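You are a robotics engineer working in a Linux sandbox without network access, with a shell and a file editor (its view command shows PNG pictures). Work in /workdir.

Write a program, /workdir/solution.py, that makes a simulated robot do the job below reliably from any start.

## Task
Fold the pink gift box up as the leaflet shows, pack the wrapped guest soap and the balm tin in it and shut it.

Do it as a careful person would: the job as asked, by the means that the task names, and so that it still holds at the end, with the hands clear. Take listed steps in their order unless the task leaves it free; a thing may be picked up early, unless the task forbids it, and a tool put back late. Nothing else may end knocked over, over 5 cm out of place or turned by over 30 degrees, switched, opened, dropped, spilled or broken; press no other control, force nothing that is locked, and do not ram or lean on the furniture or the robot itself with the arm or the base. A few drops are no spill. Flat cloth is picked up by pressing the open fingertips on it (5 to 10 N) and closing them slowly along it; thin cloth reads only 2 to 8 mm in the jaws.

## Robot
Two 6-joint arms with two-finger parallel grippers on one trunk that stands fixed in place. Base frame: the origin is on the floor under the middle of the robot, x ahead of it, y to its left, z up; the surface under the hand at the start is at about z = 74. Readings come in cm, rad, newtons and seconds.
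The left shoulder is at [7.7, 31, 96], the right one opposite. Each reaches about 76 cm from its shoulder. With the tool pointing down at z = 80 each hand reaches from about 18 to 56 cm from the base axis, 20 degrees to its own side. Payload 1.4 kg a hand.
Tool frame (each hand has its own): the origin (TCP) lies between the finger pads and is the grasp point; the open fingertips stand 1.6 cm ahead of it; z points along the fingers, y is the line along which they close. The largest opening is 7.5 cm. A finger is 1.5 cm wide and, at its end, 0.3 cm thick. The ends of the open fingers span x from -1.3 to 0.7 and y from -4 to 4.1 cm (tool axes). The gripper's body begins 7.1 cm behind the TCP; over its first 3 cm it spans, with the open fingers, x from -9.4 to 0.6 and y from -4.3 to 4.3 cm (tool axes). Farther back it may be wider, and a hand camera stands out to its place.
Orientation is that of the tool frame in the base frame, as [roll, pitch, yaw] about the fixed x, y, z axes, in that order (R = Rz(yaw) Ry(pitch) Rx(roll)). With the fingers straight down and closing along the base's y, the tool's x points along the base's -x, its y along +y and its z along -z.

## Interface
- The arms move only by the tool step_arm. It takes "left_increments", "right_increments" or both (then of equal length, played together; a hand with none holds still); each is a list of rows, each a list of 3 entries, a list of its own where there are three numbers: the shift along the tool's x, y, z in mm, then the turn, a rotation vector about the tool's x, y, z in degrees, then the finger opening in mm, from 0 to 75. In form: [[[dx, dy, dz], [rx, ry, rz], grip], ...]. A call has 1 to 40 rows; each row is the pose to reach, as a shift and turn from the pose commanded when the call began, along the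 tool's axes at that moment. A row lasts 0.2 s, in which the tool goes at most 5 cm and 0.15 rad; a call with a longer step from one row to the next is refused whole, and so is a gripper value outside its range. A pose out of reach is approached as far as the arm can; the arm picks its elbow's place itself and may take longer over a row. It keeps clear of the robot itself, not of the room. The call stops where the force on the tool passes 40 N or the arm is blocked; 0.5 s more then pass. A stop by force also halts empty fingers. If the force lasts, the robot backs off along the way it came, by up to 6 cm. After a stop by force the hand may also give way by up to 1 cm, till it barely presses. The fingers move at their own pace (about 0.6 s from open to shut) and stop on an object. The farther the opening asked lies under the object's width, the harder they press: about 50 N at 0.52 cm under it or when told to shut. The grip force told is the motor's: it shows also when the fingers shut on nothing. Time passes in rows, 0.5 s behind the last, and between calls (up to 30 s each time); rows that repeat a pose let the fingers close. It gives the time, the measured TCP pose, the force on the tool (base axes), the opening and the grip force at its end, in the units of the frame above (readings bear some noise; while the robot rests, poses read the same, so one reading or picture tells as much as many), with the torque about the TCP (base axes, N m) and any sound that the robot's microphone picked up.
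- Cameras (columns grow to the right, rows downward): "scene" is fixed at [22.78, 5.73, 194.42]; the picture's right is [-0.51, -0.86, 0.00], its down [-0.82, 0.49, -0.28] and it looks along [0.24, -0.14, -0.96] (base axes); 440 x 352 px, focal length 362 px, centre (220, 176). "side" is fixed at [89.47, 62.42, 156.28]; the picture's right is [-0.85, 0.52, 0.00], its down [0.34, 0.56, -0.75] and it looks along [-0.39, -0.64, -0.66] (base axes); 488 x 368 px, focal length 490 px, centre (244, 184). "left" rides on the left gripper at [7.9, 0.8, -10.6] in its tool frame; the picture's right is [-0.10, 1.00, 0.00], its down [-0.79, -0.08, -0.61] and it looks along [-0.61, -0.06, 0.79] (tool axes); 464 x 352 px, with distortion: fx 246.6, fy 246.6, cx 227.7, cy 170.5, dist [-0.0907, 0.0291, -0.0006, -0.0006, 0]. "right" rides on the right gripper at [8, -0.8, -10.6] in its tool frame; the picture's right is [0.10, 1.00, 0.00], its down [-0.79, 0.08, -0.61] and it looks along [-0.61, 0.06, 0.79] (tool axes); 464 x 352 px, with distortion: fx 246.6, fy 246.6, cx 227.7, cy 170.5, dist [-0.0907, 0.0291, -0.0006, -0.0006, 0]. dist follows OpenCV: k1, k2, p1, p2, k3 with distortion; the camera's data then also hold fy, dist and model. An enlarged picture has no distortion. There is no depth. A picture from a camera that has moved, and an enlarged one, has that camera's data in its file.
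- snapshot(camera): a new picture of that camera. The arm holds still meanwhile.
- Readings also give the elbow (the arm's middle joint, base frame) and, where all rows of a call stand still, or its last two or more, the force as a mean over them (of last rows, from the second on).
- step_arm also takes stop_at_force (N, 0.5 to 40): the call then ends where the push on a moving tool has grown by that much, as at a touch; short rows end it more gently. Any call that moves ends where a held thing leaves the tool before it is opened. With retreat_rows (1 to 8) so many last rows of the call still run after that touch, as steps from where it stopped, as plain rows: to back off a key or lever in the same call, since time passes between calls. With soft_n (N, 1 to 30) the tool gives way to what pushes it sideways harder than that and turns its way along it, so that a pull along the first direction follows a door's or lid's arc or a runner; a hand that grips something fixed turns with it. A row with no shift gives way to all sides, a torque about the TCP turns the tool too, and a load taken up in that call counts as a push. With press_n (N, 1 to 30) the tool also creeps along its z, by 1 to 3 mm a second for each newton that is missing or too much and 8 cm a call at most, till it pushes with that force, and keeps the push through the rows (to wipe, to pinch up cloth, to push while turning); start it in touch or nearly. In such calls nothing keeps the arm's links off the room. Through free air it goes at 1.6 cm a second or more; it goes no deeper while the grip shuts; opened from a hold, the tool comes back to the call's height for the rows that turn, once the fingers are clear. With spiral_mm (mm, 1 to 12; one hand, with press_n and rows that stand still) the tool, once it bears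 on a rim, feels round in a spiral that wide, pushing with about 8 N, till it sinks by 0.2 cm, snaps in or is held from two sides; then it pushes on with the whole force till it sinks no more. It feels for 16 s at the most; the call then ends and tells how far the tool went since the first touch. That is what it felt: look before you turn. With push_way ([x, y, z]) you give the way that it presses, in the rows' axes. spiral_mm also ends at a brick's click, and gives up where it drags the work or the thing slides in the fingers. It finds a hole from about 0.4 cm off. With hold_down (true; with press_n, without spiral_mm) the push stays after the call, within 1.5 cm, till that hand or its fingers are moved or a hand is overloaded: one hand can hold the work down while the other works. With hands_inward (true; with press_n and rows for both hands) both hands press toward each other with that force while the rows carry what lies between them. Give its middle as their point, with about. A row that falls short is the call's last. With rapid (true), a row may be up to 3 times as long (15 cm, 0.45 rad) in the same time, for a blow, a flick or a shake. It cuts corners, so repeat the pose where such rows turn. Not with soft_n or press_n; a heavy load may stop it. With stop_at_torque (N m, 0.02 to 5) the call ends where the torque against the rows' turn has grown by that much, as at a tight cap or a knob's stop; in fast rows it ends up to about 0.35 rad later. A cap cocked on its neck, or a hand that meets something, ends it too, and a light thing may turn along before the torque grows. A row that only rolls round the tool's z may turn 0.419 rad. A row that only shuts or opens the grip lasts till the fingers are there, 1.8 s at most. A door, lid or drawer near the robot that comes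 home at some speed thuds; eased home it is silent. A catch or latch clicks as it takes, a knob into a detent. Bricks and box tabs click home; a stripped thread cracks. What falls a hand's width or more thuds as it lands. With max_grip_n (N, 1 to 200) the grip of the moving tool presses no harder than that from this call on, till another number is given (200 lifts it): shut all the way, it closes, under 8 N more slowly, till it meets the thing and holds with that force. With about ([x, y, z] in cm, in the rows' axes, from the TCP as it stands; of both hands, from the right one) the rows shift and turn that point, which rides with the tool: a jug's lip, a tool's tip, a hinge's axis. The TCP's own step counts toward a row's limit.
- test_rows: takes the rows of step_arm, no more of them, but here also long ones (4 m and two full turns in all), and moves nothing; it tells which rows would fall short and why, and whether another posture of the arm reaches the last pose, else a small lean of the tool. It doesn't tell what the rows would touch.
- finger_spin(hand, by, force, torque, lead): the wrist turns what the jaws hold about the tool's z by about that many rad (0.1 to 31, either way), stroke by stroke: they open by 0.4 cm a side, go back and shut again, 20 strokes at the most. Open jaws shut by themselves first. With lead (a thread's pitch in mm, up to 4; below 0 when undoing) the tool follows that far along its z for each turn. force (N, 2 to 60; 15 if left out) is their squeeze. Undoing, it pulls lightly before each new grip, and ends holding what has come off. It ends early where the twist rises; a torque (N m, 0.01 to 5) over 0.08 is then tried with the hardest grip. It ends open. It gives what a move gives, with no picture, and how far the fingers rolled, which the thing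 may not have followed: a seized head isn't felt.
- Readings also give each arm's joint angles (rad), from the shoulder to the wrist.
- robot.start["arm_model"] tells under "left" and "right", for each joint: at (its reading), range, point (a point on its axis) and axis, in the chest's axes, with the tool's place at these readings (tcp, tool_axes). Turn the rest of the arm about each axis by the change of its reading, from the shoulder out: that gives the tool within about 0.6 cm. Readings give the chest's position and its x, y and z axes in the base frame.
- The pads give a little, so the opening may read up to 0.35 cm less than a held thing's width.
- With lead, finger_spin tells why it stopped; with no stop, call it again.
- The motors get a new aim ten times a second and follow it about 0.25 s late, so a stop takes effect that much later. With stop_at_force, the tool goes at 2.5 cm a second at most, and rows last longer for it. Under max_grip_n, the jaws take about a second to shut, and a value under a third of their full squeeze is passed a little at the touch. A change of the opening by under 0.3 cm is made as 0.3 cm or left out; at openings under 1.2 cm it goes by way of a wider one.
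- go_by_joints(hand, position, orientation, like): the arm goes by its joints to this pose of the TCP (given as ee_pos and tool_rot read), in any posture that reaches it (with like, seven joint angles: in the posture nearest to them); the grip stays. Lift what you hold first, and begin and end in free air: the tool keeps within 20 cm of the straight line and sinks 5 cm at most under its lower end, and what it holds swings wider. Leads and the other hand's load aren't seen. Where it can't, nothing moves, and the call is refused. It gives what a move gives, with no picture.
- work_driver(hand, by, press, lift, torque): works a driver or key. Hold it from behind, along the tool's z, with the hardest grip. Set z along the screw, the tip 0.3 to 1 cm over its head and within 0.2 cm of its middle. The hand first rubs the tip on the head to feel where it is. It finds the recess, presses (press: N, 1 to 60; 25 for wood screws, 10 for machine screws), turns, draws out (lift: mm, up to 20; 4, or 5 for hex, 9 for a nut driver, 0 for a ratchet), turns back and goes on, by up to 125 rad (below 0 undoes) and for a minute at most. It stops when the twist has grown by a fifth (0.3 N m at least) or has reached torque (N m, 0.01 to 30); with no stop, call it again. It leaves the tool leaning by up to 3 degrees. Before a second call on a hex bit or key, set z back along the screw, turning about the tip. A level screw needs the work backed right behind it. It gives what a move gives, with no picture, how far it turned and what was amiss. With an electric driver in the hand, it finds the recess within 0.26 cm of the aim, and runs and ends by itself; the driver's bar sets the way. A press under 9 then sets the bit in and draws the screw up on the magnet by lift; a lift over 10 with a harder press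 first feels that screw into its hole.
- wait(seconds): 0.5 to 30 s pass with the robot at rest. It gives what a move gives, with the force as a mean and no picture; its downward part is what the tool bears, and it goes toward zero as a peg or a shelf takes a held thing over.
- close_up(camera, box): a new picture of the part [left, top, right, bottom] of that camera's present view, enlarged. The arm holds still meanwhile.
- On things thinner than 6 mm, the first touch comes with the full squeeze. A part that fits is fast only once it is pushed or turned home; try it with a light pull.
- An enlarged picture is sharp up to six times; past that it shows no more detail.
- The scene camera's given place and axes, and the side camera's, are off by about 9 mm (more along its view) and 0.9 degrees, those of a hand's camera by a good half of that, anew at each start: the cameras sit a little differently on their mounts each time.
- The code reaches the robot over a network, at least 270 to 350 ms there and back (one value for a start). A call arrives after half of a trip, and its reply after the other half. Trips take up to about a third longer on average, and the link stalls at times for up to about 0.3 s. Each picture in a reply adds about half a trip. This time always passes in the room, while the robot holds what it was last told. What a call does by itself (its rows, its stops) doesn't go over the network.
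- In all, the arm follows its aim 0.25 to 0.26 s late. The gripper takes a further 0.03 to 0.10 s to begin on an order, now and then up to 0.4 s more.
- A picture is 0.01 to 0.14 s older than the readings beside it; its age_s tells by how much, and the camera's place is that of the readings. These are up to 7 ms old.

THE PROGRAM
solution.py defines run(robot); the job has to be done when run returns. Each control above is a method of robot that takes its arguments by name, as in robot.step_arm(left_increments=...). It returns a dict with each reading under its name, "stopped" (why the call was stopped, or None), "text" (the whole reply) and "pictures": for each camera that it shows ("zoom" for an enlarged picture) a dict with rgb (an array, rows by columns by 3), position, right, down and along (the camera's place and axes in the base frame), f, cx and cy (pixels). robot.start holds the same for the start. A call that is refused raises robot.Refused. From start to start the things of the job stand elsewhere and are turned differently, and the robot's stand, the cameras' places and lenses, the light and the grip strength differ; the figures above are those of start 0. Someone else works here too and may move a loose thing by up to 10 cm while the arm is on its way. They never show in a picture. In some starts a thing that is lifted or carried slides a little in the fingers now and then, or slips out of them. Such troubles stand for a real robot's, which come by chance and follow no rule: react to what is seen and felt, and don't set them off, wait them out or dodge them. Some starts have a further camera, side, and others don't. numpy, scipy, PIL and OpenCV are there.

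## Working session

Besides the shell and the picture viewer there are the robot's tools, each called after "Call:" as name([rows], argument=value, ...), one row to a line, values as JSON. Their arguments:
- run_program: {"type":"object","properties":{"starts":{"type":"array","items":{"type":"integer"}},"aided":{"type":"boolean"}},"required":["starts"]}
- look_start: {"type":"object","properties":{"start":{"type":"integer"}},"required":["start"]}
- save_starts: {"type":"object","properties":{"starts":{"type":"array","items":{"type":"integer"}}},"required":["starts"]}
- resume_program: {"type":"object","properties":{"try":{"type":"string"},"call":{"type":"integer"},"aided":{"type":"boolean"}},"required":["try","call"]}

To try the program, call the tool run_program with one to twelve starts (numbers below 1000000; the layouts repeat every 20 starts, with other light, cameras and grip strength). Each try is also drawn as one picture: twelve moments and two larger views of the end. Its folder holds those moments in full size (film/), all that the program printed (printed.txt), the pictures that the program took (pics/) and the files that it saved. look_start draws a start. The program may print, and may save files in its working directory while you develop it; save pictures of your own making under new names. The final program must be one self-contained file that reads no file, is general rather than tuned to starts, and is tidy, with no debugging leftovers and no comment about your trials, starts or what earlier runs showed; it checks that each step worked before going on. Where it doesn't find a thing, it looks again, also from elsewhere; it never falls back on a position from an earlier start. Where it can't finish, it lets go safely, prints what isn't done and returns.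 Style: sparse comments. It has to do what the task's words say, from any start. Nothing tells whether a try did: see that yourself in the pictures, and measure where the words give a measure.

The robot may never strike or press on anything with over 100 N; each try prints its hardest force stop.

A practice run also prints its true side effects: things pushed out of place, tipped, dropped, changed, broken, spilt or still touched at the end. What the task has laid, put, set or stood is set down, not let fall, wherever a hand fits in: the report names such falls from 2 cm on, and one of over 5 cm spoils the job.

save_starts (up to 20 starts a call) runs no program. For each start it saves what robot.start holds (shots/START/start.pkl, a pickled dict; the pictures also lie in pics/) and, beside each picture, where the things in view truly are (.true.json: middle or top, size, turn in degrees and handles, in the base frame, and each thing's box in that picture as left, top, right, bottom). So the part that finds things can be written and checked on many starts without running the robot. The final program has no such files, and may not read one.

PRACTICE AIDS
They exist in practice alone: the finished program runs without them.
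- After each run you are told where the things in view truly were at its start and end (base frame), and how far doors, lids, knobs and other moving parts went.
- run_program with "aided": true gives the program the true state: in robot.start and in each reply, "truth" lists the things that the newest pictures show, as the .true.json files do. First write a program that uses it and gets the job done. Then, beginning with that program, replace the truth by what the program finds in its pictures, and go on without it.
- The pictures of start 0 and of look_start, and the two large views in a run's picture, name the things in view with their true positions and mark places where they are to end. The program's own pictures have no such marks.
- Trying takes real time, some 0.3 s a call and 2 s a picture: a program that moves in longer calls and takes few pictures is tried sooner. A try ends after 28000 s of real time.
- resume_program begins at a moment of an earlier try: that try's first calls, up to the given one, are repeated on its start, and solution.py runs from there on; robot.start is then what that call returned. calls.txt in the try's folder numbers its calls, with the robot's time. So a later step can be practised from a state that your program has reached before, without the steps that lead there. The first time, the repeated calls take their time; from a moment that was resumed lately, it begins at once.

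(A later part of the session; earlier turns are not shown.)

```bash
cd /workdir && ls && wc -l src/*.py dev.py
```

```text
__pycache__
box0.py
cal.pkl
ck
dbg.py
dev.py
env.py
ex
geo.py
kin0.py
layouts.pkl
lib0.py
mk.sh
mock.py
mont.py
pics
rect.py
runs
shots
solution.py
src
src_old_ctx7
start0
t1.py
t10.py
t11.py
t12.py
t13.py
t14.py
t15.py
t16.py
t17.py
t18.py
t19.py
t2.py
t20.py
t21.py
t22.py
t23.py
t24.py
t25.py
t26.py
t27.py
t28.py
t3.py
t30.py
t31.py
t32.py
t33.py
t34.py
t35.py
t4.py
t5.py
t6.py
t7.py
t8.py
t9.py
tr.py
v
vis0.py
    90 src/10_geom.py
    91 src/20_box.py
   266 src/30_vision.py
   191 src/40_arm.py
   241 src/50_rig.py
   183 src/55_plan.py
   307 src/60_moves.py
   269 src/70_job.py
   220 src/80_steps.py
   144 dev.py
  2002 total
```

Call:
resume_program(try="073_start0", call=426, aided=true)

```text
start 0: the program ran to its end; ended at 1023 s after 46 calls; force stops 0; side effects: none; picture: runs/076_start0/film.png
truly, at the start (base frame, cm): pink gift box middle [34.4, -16.0, 74.1], turned -79.0 degrees; wrapped guest soap middle [47.0, 21.3, 75.4], turned -112.0 degrees; pink gift box inside top [34.8, -15.9, 74.3], turned -79.0 degrees; balm tin middle [43.5, 12.5, 75.3], turned -112.0 degrees; pink gift box back wall middle [43.3, -14.3, 74.1], turned to -0.0 degrees (shut 90.0, open 0.0); pink gift box front wall middle [25.5, -17.7, 74.1], turned to 0.0 degrees (shut 90.0, open 0.0); pink gift box right outer wall middle [36.7, -28.0, 74.1], turned to -0.0 degrees (shut 90.0, open 0.0); pink gift box right back ear middle [45.2, -25.1, 74.1], turned to 0.0 degrees (shut 90.0, open 0.0); pink gift box left outer wall middle [32.1, -3.9, 74.1], turned to -0.0 degrees (shut 90.0, open 0.0); pink gift box left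 back ear middle [41.1, -3.5, 74.1], turned to 0.0 degrees (shut 90.0, open 0.0); pink gift box right front ear middle [27.7, -28.5, 74.1], turned to -0.0 degrees (shut 90.0, open 0.0); pink gift box right wall top middle [37.4, -31.7, 74.1], turned to 0.0 degrees (shut 90.0, open 0.0); pink gift box left front ear middle [23.6, -6.8, 74.1], turned to -0.0 degrees (shut 90.0, open 0.0); pink gift box lid middle [52.0, -12.6, 74.1], turned to -0.0 degrees (shut 90.0, open 0.0); pink gift box left wall top middle [31.4, -0.3, 74.1], turned to 0.0 degrees (shut 90.0, open 0.0); pink gift box right inner wall middle [38.1, -35.3, 74.1], turned to 0.0 degrees (shut 90.0, open 0.0)
truly, at the end (base frame, cm): pink gift box middle [37.2, -26.2, 74.1], turned -88.0 degrees; wrapped guest soap middle [47.0, 21.3, 75.4], turned -112.0 degrees; pink gift box inside top [37.6, -26.2, 74.3], turned -88.0 degrees; balm tin middle [43.5, 12.5, 75.3], turned -112.0 degrees; pink gift box right lid wing middle [47.9, -36.1, 85.5], turned to 0.1 degrees (shut 90.0, open 0.0); pink gift box left inner wall middle [36.7, -9.9, 82.0], turned to 1.4 degrees (shut 90.0, open 0.0); pink gift box tuck flap middle [50.9, -25.8, 93.4], turned to 1.0 degrees (shut 90.0, open 0.0); pink gift box right front ear middle [34.0, -34.8, 77.7], turned to 88.7 degrees (shut 90.0, open 0.0); pink gift box left lid wing middle [47.3, -15.6, 85.5], turned to 0.2 degrees (shut 90.0, open 0.0); pink gift box lid middle [47.6, -25.9, 85.5], turned to -0.1 degrees (shut 90.0, open 0.0); pink gift box left wall top middle [36.8, -12.3, 79.2], turned to 3.2 degrees (shut 90.0, open 0.0); pink gift box right back ear middle [42.1, -34.8, 78.1], turned to 82.9 degrees (shut 90.0, open 0.0); pink gift box front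 wall middle [31.2, -26.4, 77.5], turned to 83.9 degrees (shut 90.0, open 0.0); pink gift box right outer wall middle [37.6, -38.4, 74.2], turned to 0.0 degrees (shut 90.0, open 0.0); pink gift box right wall top middle [37.7, -42.2, 74.2], turned to 0.2 degrees (shut 90.0, open 0.0); pink gift box left front ear middle [33.5, -17.6, 77.7], turned to 84.9 degrees (shut 90.0, open 0.0)
truly, parts that move: pink gift box back wall turns from 90 (shut) to 0 (open) degrees: -0 at the start, -0 to 67.3 on the way, 67.3 at the end; pink gift box front wall turns from 90 (shut) to 0 (open) degrees: 0 at the start, 0 to 83.9 on the way, 83.9 at the end; pink gift box right outer wall turns from 90 (shut) to 0 (open) degrees: -0 at the start, -0 to -0 on the way, 0 at the end; pink gift box right back ear turns from 90 (shut) to 0 (open) degrees: 0 at the start, 0 to 82.9 on the way, 82.9 at the end; pink gift box left outer wall turns from 90 (shut) to 0 (open) degrees: -0 at the start, -0 to 45 on the way, 45 at the end; pink gift box left back ear turns from 90 (shut) to 0 (open) degrees: 0 at the start, 0 to 82.8 on the way, 82.8 at the end; pink gift box right front ear turns from 90 (shut) to 0 (open) degrees: -0 at the start, -0 to 88.7 on the way, 88.7 at the end; pink gift box right wall top turns from 90 (shut) to 0 (open) degrees: 0 at the start, 0 to 0.2 on the way, 0.2 at the end
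Trying again, as the right arm could not get where it was sent
Trying again, as the right arm could not get where it was sent
Trying again, as the right arm could not get where it was sent
FAILED roll side (innerL) did not work roll_side innerL t=1021 n=472 cpu=4 {('roll_side', 'innerL'): 4}
```

```bash
cd /workdir && cat runs/076_start0/log.txt | cut -c1-260; cat src/70_job.py src/80_steps.py
```

```text
resumed /workdir/runs/073_start0/ck_0426.key
# roll_side innerL room [0.4 0.5 2.  0.3] [0.4 3.3 0.4 1.1]  [428]>> right hand OOR: row 6 (row 6: joint 6 at its end (1 is at the shoulder); short by 0.9 cm and 0.0 rad)  [430]>> right hand OOR: row 6 (row 6: joint 6 at its end (1 is at the shoulder); short b
  !! back off 
  =>  [n441 t964]
# roll_side innerL room [0.4 0.5 2.  0.3] [0.4 3.3 0.4 1.1]  [443]>> right hand OOR: row 6 (row 6: joint 6 at its end (1 is at the shoulder); short by 0.9 cm and 0.0 rad)  [445]>> right hand OOR: row 6 (row 6: joint 6 at its end (1 is at the shoulder); short b
  !! back off 
  =>  [n457 t993]
# roll_side innerL room [0.4 0.5 2.  0.3] [0.4 3.3 0.4 1.1]  [459]>> right hand OOR: row 6 (row 6: joint 6 at its end (1 is at the shoulder); short by 0.9 cm and 0.0 rad)  [461]>> right hand OOR: row 6 (row 6: joint 6 at its end (1 is at the shoulder); short b
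  !! back off 
  =>  [n472 t1021]
# roll_side innerL 
# ---------------------------------------------------------------- handling the box

PLACE = ('x', 'y', 'yaw')


def paced(poses, grips):
    """Steps at an even pace along a row of poses."""
    time = np.cumsum([0] + [row_count(A, B, 3.5, 7) + 1e-6 for A, B in zip(poses, poses[1:])])
    marks = np.interp(np.linspace(0, time[-1], int(time[-1]) + 2)[1:], time, np.arange(len(time))) - 1e-9
    return [Step(blend(poses[int(m)], poses[int(m) + 1], m % 1), grips[int(m) + 1]) for m in marks]


def place_of(state):
    return np.array([state[key] for key in PLACE])


class Task:
    """A hand's ways, and where, how hard and during how many of them the other hand holds the box down."""

    def __init__(self, worker, ways, spots=None, held=None, force=17.0):
        self.worker, self.ways, self.spots, self.held, self.force = worker, ways, spots, held, force


class Bench:
    """Knows the state of the box, moves it about and works on it with both hands."""

    def __init__(self, rig, blank, table):
        self.rig, self.table, self.holds = rig, table, {}
        self.state = self.seen = {**dict.fromkeys(NAMES[1:], 0.0), **blank}
        self.left, self.right = rig.arms
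        self.left.table = self.right.table = table

    def hand(self, k):
        return self.left if k > 0 else self.right

    def expect(self, **changes):
        self.state = {**self.state, **changes}

    def at(self, place):
        return {**self.state, **dict(zip(PLACE, place))}

    def in_the_way(self, arm):
        other = self.rig.other(arm)
        return swept(other, [other.step])

    def go(self, arm, goal):
        """Takes a hand through the air to a step."""
        for margin in 0.5, 1.5, 2.5:
            grip, others = min(arm.step.grip, goal.grip), self.in_the_way(arm) + (0, 0, 0, margin)
            leave, across, arrive = route(arm, arm.step, goal, grip, self.state, others)
            rows = paced(leave + across + arrive[:1], [arm.step.grip] * len(leave) + [grip] * (len(across) - 1) + [goal.grip] * 2)
            if self.rig.play({arm: rows + rows[-1:] * 2}, free=True) and self.settle(arm, arrive[1:], goal):
                return
        raise Trouble('the %s arm could not get where it was sent' % arm.name)

    def settle(self, arm, poses, goal):
        for _ in range(3):
            if not poses and norm((arm.now() - goal.pose)[:3, 3]) < 0.3:
                break
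            if not self.rig.move({arm: [Step(T, goal.grip) for T in poses or [goal.pose]]}, free=True):
                return False
            poses = []
        return True

    def rest(self, *arms):
        for arm in arms:
            goal = self.rig.rest_pose(arm)
            if norm(goal.pose - arm.step.pose) > 1:
                self.go(arm, goal)

    def gather(self, goals):
        """Takes the hands to their steps, one after the other."""
        first, second = goals
        if robot_room(first, goals[first].pose[None], goals[first].grip, self.in_the_way(first))[2] < 0.6:
            self.rest(second)
        for arm in first, second:
            self.go(arm, goals[arm])

    def views(self):
        """Pictures of the box from both sides and from above."""
        points = np.concatenate(panel_corners(self.state) + panel_corners(self.seen))
        for arm in sorted(self.rig.arms, key=lambda arm: -arm.step.pose[2, 3]):
            self.go(arm, watch_step(arm, points, self.state, self.in_the_way(arm), self.rig.scene_pose[:3, 3], -60 * arm.side))
        centre = (points.min(0) + points.max(0)) / 2
        return [self.rig.look_down(centre, 10 + 1.8 * norm(points - centre, axis=1).max()), *map(self.rig.look, self.rig.arms)]

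    def footing(self, places):
        """The room that the box leaves at each place to other things, to the robot and to the table's edge."""
        points = place_points(panel_frames(self.at((0, 0, 0))), RIM_PANEL, np.c_[RIM_UV, 0 * RIM_PANEL])[::5] - TABLE * UP
        axes = np.array([box_axes(self.at(place)) for place in places])
        points, floor = spread(axes, points), spread(axes, OUTLINES[0])
        return np.min([self.table.gap(points, 1.0).min(1) / 3, (points[..., 0].min(1) - 9) / 3,
                       block_gap(points, BEAM).min(1) / 2, (1 - self.table.outside(0, floor).max(1)) / 3], 0)

    def between(self, place):
        now = place_of(self.state)
        return [self.at(p) for p in np.linspace(now, place, 3 + int(abs(place[2] - now[2]) / 15))]

    def drag(self, place):
        """Slides the blank toward a place with a fingertip of each hand."""
        now = place_of(self.state)
        legs = np.ceil(abs(place[2] - now[2]) / 52)
        if legs > 1:
            stops = cuboid(range(28, 46, 2), range(-30, -5, 3), (now[2] + (place[2] - now[2]) / legs,))
            room = [self.footing(np.r_[np.linspace(now, stop, 5)[1:], np.linspace(stop, place, 5)[1:]]) for stop in stops]
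            place = stops[np.argmin(strain(np.transpose(room)) + 0.01 * np.sum((stops[:, :2] - (38, -21)) ** 2, 1))]
        states = self.between(place)
        spots = np.array([(0, 19), (0, -19), (0, 12), (0, -12), (0, 0), (-9, 11), (-9, -11), (-9, 0),
                          (9, 11), (9, -11), (9, 0), (18, 4), (18, -4), (26, 0)])
        spots = spots[spots[:, 0] <= (0 if self.state['back'] > 5 else 30)]
        spots = spots[spots[:, 0] >= (0 if self.state['front'] > 5 else -30)]
        tracks = np.array([apply(box_axes(state), np.c_[spots, np.zeros(len(spots))]) for state in states])
        overhang = np.maximum(0, 2 + self.table.outside(0, tracks).max(0))
        awkward = [np.maximum(0, norm(tracks - arm.shoulder, axis=-1).max(0) - 60) + np.maximum(0, 27 - tracks[..., 0].min(0))
                   + 3 * overhang for arm in self.rig.arms]
        apart = tracks[:, :, None] - tracks[:, None]
        score = (2 * np.minimum(norm(apart[0], axis=-1), 26) + np.minimum(apart[..., 1].min(0), 16)
                 - 3 * (awkward[0][:, None] + awkward[1]))
        best = (-np.inf, None)
        for pair in np.argsort(-score, axis=None)[:6]:
            paths, others, least = {}, None, np.inf
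            for arm, i in zip(self.rig.arms, np.unravel_index(pair, score.shape)):
                paths[arm], room = choose(arm, drag_ways(states, spots[i]), others)
                others, least = swept(arm, paths[arm][::2]), min(least, room.min())
            best = max(best, (least, paths), key=lambda option: option[0])
            if least > 0.7:
                break
        self.gather({arm: path[0] for arm, path in best[1].items()})
        self.state = states[-1]
        self.must(best[1], pace=1.0)

    def carry(self, place):
        """Slides the box toward a place by its front wall, as far as one grip will do."""
        states = self.between(place)
        states[1:] = [{**state, 'front': 90} for state in states[1:]]
        poses = np.array([np.concatenate([wall_grips(state, v) for v in (-4, 0, 4)]) for state in states])
        options = []
        for arm in self.rig.arms:
            room = np.array([rooms(arm, p, 2.5, [state]) for p, state in zip(poses, states)])
            room = np.minimum.accumulate(np.minimum(room, rooms(arm, poses[0] @ shift(z=-4), 2.5, states[:1])))
            worth = np.arange(len(states))[:, None] / len(states) - 3 * strain(room.transpose(1, 0, 2))
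            n, i = np.unravel_index(np.argmax(worth[1:]), worth[1:].shape)
            options.append((worth[n + 1, i], arm, poses[:n + 2, i]))
        _, arm, poses = max(options, key=lambda option: option[0])
        self.rest(self.rig.other(arm))
        self.go(arm, Step(poses[0] @ shift(z=-4), 2.5))
        self.must({arm: [Step(poses[0], 2.5)]}, pace=1.0)
        self.must({arm: [Step(poses[0], 0)]}, hold=4)
        self.state = states[len(poses) - 1]
        self.must({arm: [Step(T) for T in poses]}, pace=1.2, turn=4, hold=2)
        self.must({arm: [*[Step(poses[-1], 2.5)] * 4, Step(poses[-1] @ shift(z=-4))]})

    def plan(self, task):
        """The worker's steps, the holder's step and the room that they leave."""
        steps, room = choose(task.worker, task.ways)
        if task.spots is None:
            return steps, None, room
        states = sorted((way.states[0] for way in task.ways[:task.held]), key=lambda state: sum(state.values()))
        states = list({tuple(round(state[name] / 25) for name in NAMES[1:]): state for state in states}.values())
        hold = (hold_way if np.ndim(task.spots) == 2 else pinch_way)(states, task.spots, task.force)
        (hold,), hold_room = choose(self.rig.other(task.worker), [hold], swept(task.worker, steps[:task.held]))
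        return steps, hold, np.r_[room, hold_room]

    def ease(self, tasks, place):
        """The least room that the tasks have with the box at a place."""
        return min((self.plan(task)[2] + (0, 0, 0.25, 0.5)).min() for task in tasks(self.at(place)))

    def station(self, tasks, usual):
        """A place near the usual one at which the tasks have room, and that room."""
        offsets = cuboid(range(-8, 9, 2), range(-12, 13, 3), (-24, -12, 0, 12, 24))
        places = usual + offsets
        cost = 0.12 * np.sum((offsets / (4, 6, 14)) ** 2, 1) + strain(self.footing(places)[None])
        keep = np.argsort(cost)[:150]
        places, cost = places[keep], cost[keep]
        moves = np.array([box_axes(self.at(place)) for place in places]) @ inv(box_axes(self.at(places[0])))
        for task in tasks(self.at(places[0])):
            steps = self.plan(task)[0][::3]
            room = robot_room(task.worker, (moves[:, None] @ [step.pose for step in steps]).reshape(-1, 4, 4), 4.0, None)
            cost += 0.3 * strain(room.reshape(3, len(places), -1).min(2))
        best = (-np.inf, None)
        for _ in range(7):
            place = places[np.argmin(cost)]
            room = min(self.ease(tasks, place), self.footing([place])[0])
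            best = max(best, (room - 0.02 * norm((place - usual) / (4, 6, 14)), place), key=lambda option: option[0])
            if room > 0.55:
                break
            cost += np.exp(-np.sum(((places - place) / (3, 4, 14)) ** 2, 1)) * (1 + 100 * (places == place).all(1))
        return best

    def bring(self, tasks, usual):
        """Moves the box till the tasks have room."""
        goal = None
        for _ in range(7):
            now = place_of(self.state)
            room = self.ease(tasks, now) if abs(now[2] - usual[2]) < 30 else -9
            if room > 0.35 and (abs(now - usual) < (9, 13, 12)).all():
                return
            if goal is None:
                best, goal = self.station(tasks, np.array(usual, float))
            if room > best - 0.15 or room > 0.35 and abs(now[2] - goal[2]) < 9 or (abs(now - goal) < (0.8, 1, 3)).all():
                return
            (self.carry if self.state['front'] > 50 else self.drag)(goal)
            self.observe()
        raise Trouble('the box could not be moved into reach')

    def must(self, paths, **options):
        """Moves the hands; card that slips out from between the fingers is no reason to stop."""
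        for _ in range(3):
            if self.rig.move(paths, **options):
                return
            if 'left the tool' not in self.rig.stopped or 'max_grip_n' in options:
                break
            paths = {arm: path[-1:] for arm, path in paths.items()}
        raise Trouble('a move was cut short')

    def begin(self, task):
        """Plans a task, brings both hands to it and holds the box down; returns the worker's steps."""
        holder = self.rig.other(task.worker)
        steps, hold, _ = self.plan(task)
        if np.ndim(task.spots) == 2:
            path = [Step(shift(z=2.5) @ hold.pose, 0), Step(hold.pose), hold]
            self.leave = path[1::-1]
        else:
            T = on_panel(self.state, 'front', 0, 0) @ inv(on_panel({**self.state, 'front': 92}, 'front', 0, 0)) @ hold.pose
            hold.grip = 0
            path = [Step(T @ shift(z=-4), 2.5), Step(T), *[Step(T, 0)] * 4, Step(hold.pose), hold]
            self.leave = [Step(hold.pose), *[Step(hold.pose, 2)] * 3, Step(hold.pose @ shift(z=-4))]
        self.gather({holder: path[0], task.worker: steps[0]})
        self.holds = {holder: hold}
        self.must({holder: path[1:]}, pace=0.8)
        return steps[1:]

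    def follow(self, worker, steps, pace=0.8, feel=False):
        """Plays the worker's steps; with feel, its push grows where the hand lags and shrinks where it leads."""
        scale = 1.0
        for step in steps:
            step = Step(step.pose, step.grip, scale * step.force, scale * step.torque)
            level = step.force * (1, 1, 0)
            brace = -level * max(0, 1 - 4 / (norm(level) + 1e-6))
            paths = {holder: [hold.push(brace, hold.pose[:3, 3])] for holder, hold in self.holds.items()}
            self.must({worker: [step], **paths}, pace=pace, hold=0)
            if feel and norm(step.force) > 1:
                way = step.force / norm(step.force)
                lead = (worker.told(step.pose, step.force, step.torque) - worker.told(step.pose, 0 * UP, 0 * UP))[:3, 3]
                lag = (step.pose - worker.now())[:3, 3] @ way
                scale = np.clip(scale + 0.5 * lag / max(lead @ way, 1.5), 0.6, 1.4)

    def let_go(self):
        for holder in self.holds:
            self.must({holder: self.leave})
        self.holds = {}

    def work(self, task, feel=False, **result):
        steps = self.begin(task)
        self.expect(**result)
        self.follow(task.worker, steps, feel=feel)
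        self.let_go()

    def back_off(self):
        """Takes both hands clear after a motion was cut short."""
        self.holds = {}
        for arm in self.rig.arms:
            arm.forget_aim()
        self.rig.move({arm: [Step(arm.step.pose, max(arm.step.grip, min(arm.width + 1.2, 7.5)))] for arm in self.rig.arms}, hold=3)
        for arm in self.rig.arms:
            self.rig.move({arm: [Step(T) for T in way_out(arm, arm.now(), arm.step.grip, self.state, self.in_the_way(arm))]}, hold=3)
            arm.forget_aim()


# ---------------------------------------------------------------- the job

STATIONS = {'back': (39, -15, -100), 'front': (41, -13, -62), 'sides': (38, -21, 0), 'gifts': (36, -6, 0), 'lid': (40, -14, 0)}


def side_of(name):
    return 1 if name[-1] == 'L' else -1


def far_spots(k):
    return floor_spots((-2, 0), (-2 * k, -5 * k))


class Job(Bench):
    def __init__(self, rig, blank, table):
        super().__init__(rig, blank, table)
        self.done, self.tries = set(), Counter()
        self.gifts = {gift.name: gift for gift in (Gift('tin', (5, 5, 1.8), (0.3, -3.7), range(0, 360, 20)),
                                                   Gift('soap', (7, 4.5, 2), (0.3, 3.2), (0, 180)))}

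    def next_step(self):
        """The first step that the box still needs, as a method and what it works on."""
        s = self.state
        if max(s[name] for name in NAMES if 'ear' in name) < 40:
            for wall in 'back', 'front':
                if s[wall] > 72:
                    self.done.add(wall)
                if s[wall] < 25:
                    return self.raise_wall, wall
                if s[wall] < 55 or wall not in self.done:
                    return self.crease_wall, wall
        for side in 'LR':
            for ear in 'front ear' + side, 'back ear' + side:
                if s[ear] < 68 and s['outer' + side] < 25:
                    return self.fold_ear, ear
        for side in 'LR':
            if s['outer' + side] < 25:
                return self.raise_side, 'outer' + side
            if s['top' + side] + s['inner' + side] < 150:
                return self.roll_side, 'inner' + side
            if 'top' + side not in self.done:
                return self.lock_side, 'top' + side
        for name in self.gifts:
            if name not in self.done:
                return self.pack, name
        if s['lid'] < 30:
            for wing in 'wingL', 'wingR':
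                if s[wing] < 78:
                    return self.fold_wing, wing
            return self.lower_lid, 'lid'
        if s['tuck'] < 38:
            return self.crease_tuck, 'tuck'
        if s['lid'] < 68:
            return self.tuck_in, 'tuck'
        if s['lid'] < 88:
            return self.press_lid, 'lid'

    def run(self):
        while self.next_step():
            step, name = self.next_step()
            self.tries[step.__name__, name] += 1
            if self.tries[step.__name__, name] > 3:
                raise Trouble('%s (%s) did not work' % (step.__name__.replace('_', ' '), name))
            try:
                step(name)
            except Trouble as trouble:
                print('Trying again, as', trouble)
                self.back_off()
            self.observe()

    def ready(self, task, station):
        """Moves the box where a task has room; returns the task."""
        self.bring(lambda state: [task(state)], STATIONS[station])
        return task(self.state)

    def wall_tasks(self, state, name):
        """The tasks that raise the back or the front wall and crease it."""
        state = {**state, 'back': min(state['back'], 80)}
        k = 1 if state['yaw'] < 0 else -1
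        worker, v, near, clear = {
            'back': (self.right, 0, floor_spots((0, -2, -3.5), (0,)), floor_spots((-3.2, -3.9), (-4, -1, 2))),
            'front': (self.hand(k), 2.5 * k, floor_spots((-2, 0, 2.5), (-2 * k,)), floor_spots((1, 2.5), (-3 * k,)))}[name]
        over, flat = wall_ways({**state, name: state[name] if state[name] > 25 else 45}, name, 1.2 * v)
        return [Task(worker, raise_ways(state, name, v), near), Task(worker, over + flat, clear, len(over), 13)][int(state[name] > 25):]

    def raise_wall(self, name):
        self.bring(lambda state: self.wall_tasks(state, name), STATIONS[name])
        self.work(self.wall_tasks(self.state, name)[0], **{name: 45})

    def raise_side(self, name):
        k = side_of(name)
        self.work(self.ready(lambda s: Task(self.hand(k), raise_ways(s, name), far_spots(k)), 'sides'), **{name: 45})

    def crease_wall(self, name):
        """Presses a raised wall nearly flat, so that it stays upright."""
        task = self.ready(lambda state: self.wall_tasks(state, name)[-1], name)
        steps = self.begin(task)
        self.expect(**{name: 141})
        self.follow(task.worker, steps[:task.held - 1], feel=True)
        self.let_go()
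        self.rest(self.rig.other(task.worker))
        self.expect(**{name: 88})
        self.follow(task.worker, steps[task.held - 1:])

    def fold_ear(self, name):
        k = side_of(name)
        self.work(self.ready(lambda s: Task(self.hand(k), ear_ways(s, name), far_spots(k)), 'sides'), True, **{name: 82})

    def roll_side(self, name):
        """Rolls a raised side over its ears and eases its tabs into the slots; the first side needs the walls stood up."""
        k, first = side_of(name), not self.done & {'topL', 'topR'}

        def task(state):
            before = upright_ways({**state, 'front': 90}, k) if first else []
            return Task(self.hand(k), before + roll_ways({**state, 'front': 90, 'back': 90}, k), -k * np.array([2, 4, 6]), force=14)

        task = self.ready(task, 'sides')
        worker, steps = task.worker, self.begin(task)
        if first:
            count = len(upright_ways(self.state, k)) - 1
            self.follow(worker, steps[:count], 0.6)
            self.expect(front=90, back=90)
            self.go(worker, steps[count])
            steps = steps[count + 1:]
        self.expect(**{part + name[-1]: 90 for part in ('outer', 'top', 'inner', 'front ear', 'back ear')})
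        self.follow(worker, steps, 0.6)
        T = steps[-1].pose
        for slack in 0.06, 0.1, 0.16:
            self.rig.play({worker: [Step(T, 0)] * 5})
            self.rig.play({worker: [Step(T, worker.width + slack, -2 * UP)] * 7})
        self.must({worker: [*[Step(T, 2.8)] * 3, Step(shift(z=6.5) @ T)]})
        self.let_go()

    def lock_side(self, name):
        """Presses a rolled wall down till its tabs click home."""
        k = side_of(name)
        worker = self.hand(k)
        (press,), _ = choose(worker, [strip_way(self.state, k)], self.in_the_way(worker))
        self.go(worker, Step(shift(z=1.5) @ press.pose, 0))
        self.rig.heard = ''
        self.must({worker: [Step(press.pose)]}, pace=0.7)
        for share in 0.2, 0.65, 0.9, 1.1:
            if not self.rig.move({worker: [Step(press.pose, 0, share * press.force)]}) or self.rig.heard.count('click') > 1:
                break
        if 'click' in self.rig.heard:
            self.done.add(name)
        self.must({worker: [Step(press.pose), Step(shift(z=3) @ press.pose)]})

    def grip_costs(self, arm, poses, gift, state, rises):
        """For each grip and turn, the strain of the hand at these poses and so far above them."""
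        room = [rooms(arm, shift(z=rise) @ poses.reshape(-1, 4, 4), gift.size[1] + 0.8, [state]) for rise in rises]
        room[0][2] = room[-1][2]
        return strain(np.min(room, 0)).reshape(poses.shape[:2])

    def pack(self, name):
        """Takes a gift from where it lies and sets it down in the box."""
        gift = self.gifts[name]
        self.find(gift)
        arm = min(self.rig.arms, key=lambda arm: self.grip_costs(arm, gift.picks(), gift, self.state, (0, 5)).min() - 0.2 * arm.side)
        cost = GRIP_COST + self.grip_costs(arm, gift.picks(), gift, self.state, (0, 5)).min(1)
        good = cost < cost.min() + 0.6
        self.bring(lambda s: [Task(arm, [Way(gift.places(s)[good].reshape(-1, 4, 4), [s], gift.size[1] + 0.8)])], STATIONS['gifts'])
        self.rest(self.rig.other(arm))
        self.go(arm, Step(shift(z=6) @ self.trip(arm, gift)[0], 7.2))
        self.find(gift, arm)
        pick, path, place = self.trip(arm, gift)
        self.must({arm: [Step(shift(z=3.5) @ pick, 7.2)]}, free=True)
        self.settle(arm, [], Step(shift(z=3.5) @ pick, 7.2))
        self.must({arm: [Step(pick)]}, pace=0.8, hold=2)
        try:
            self.must({arm: [Step(pick, 0)]}, hold=7, max_grip_n=30)
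            for poses in path[:1], path[1:], [shift(z=-0.4) @ place]:
                if abs(arm.width - gift.size[1]) > 0.6:
                    raise Trouble('the %s was not held' % name)
                self.must({arm: [Step(T) for T in poses]}, pace=2.5 if len(poses) > 1 else 0.9, hold=2)
            self.must({arm: [Step(shift(z=-0.2) @ place, gift.size[1] + 0.8)]}, hold=4)
        finally:
            self.rig.play({arm: [arm.step]}, max_grip_n=200)
        self.must({arm: [Step(shift(z=9) @ place)]}, pace=1.2)
        gift.pose = box_axes(self.state) @ shift(*gift.berth, CARD)
        self.done.add(name)

    def trip(self, arm, gift):
        """The hand's pose to pick a gift, its poses on the way to the box and its pose to set the gift down."""
        picks, places = gift.picks(), gift.places(self.state)
        first, last = self.grip_costs(arm, picks, gift, self.state, (0, 5)), self.grip_costs(arm, places, gift, self.state, (0, 4, 9))
        roll = abs(arm.joints(picks)[0][:, :, None, 5] - arm.joints(places)[0][:, None, :, 5])
        cost, options = GRIP_COST[:, None, None] + first[:, :, None] + last[:, None] + 0.05 * roll ** 2, []
        for g, i, j in zip(*np.unravel_index(np.argsort(cost, axis=None)[:25], cost.shape)):
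            path = ferry(picks[g, i], places[g, j], self.state)
            room = rooms(arm, path, gift.size[1], [self.state], self.in_the_way(arm))
            options.append((cost[g, i, j] + strain(room.min(1)), (picks[g, i], path, places[g, j])))
        return min(options, key=lambda option: option[0])[1]

    def fold_wing(self, name):
        k = side_of(name)
        self.work(self.ready(lambda s: Task(self.hand(k), wing_ways(s, k), k * np.array([-5, -2.5, 0])), 'lid'), True, **{name: 90})

    def closing(self, state):
        """The three tasks that shut the lid."""
        return [Task(self.right, ways, rim_spots(1)) for ways in (
            lower_ways(state, 2), tuck_ways({**state, 'lid': 48}, 3), tuck_in_ways({**state, 'lid': 46, 'tuck': 53}, 2))]

    def lower_lid(self, _):
        self.bring(self.closing, STATIONS['lid'])
        self.work(self.closing(self.state)[0], True, lid=48, wingL=90, wingR=90)

    def crease_tuck(self, _):
        self.work(Task(self.right, tuck_ways(self.state, 3), rim_spots(1)), True, lid=46, tuck=53)

    def tuck_in(self, _):
        self.work(Task(self.right, tuck_in_ways(self.state, 2), rim_spots(1)), lid=91, tuck=88)

    def press_lid(self, _):
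        steps, _ = choose(self.right, lid_ways(self.state), self.in_the_way(self.right))
        self.go(self.right, steps[0])
        self.expect(lid=91, tuck=88)
        self.follow(self.right, steps[1:])
```

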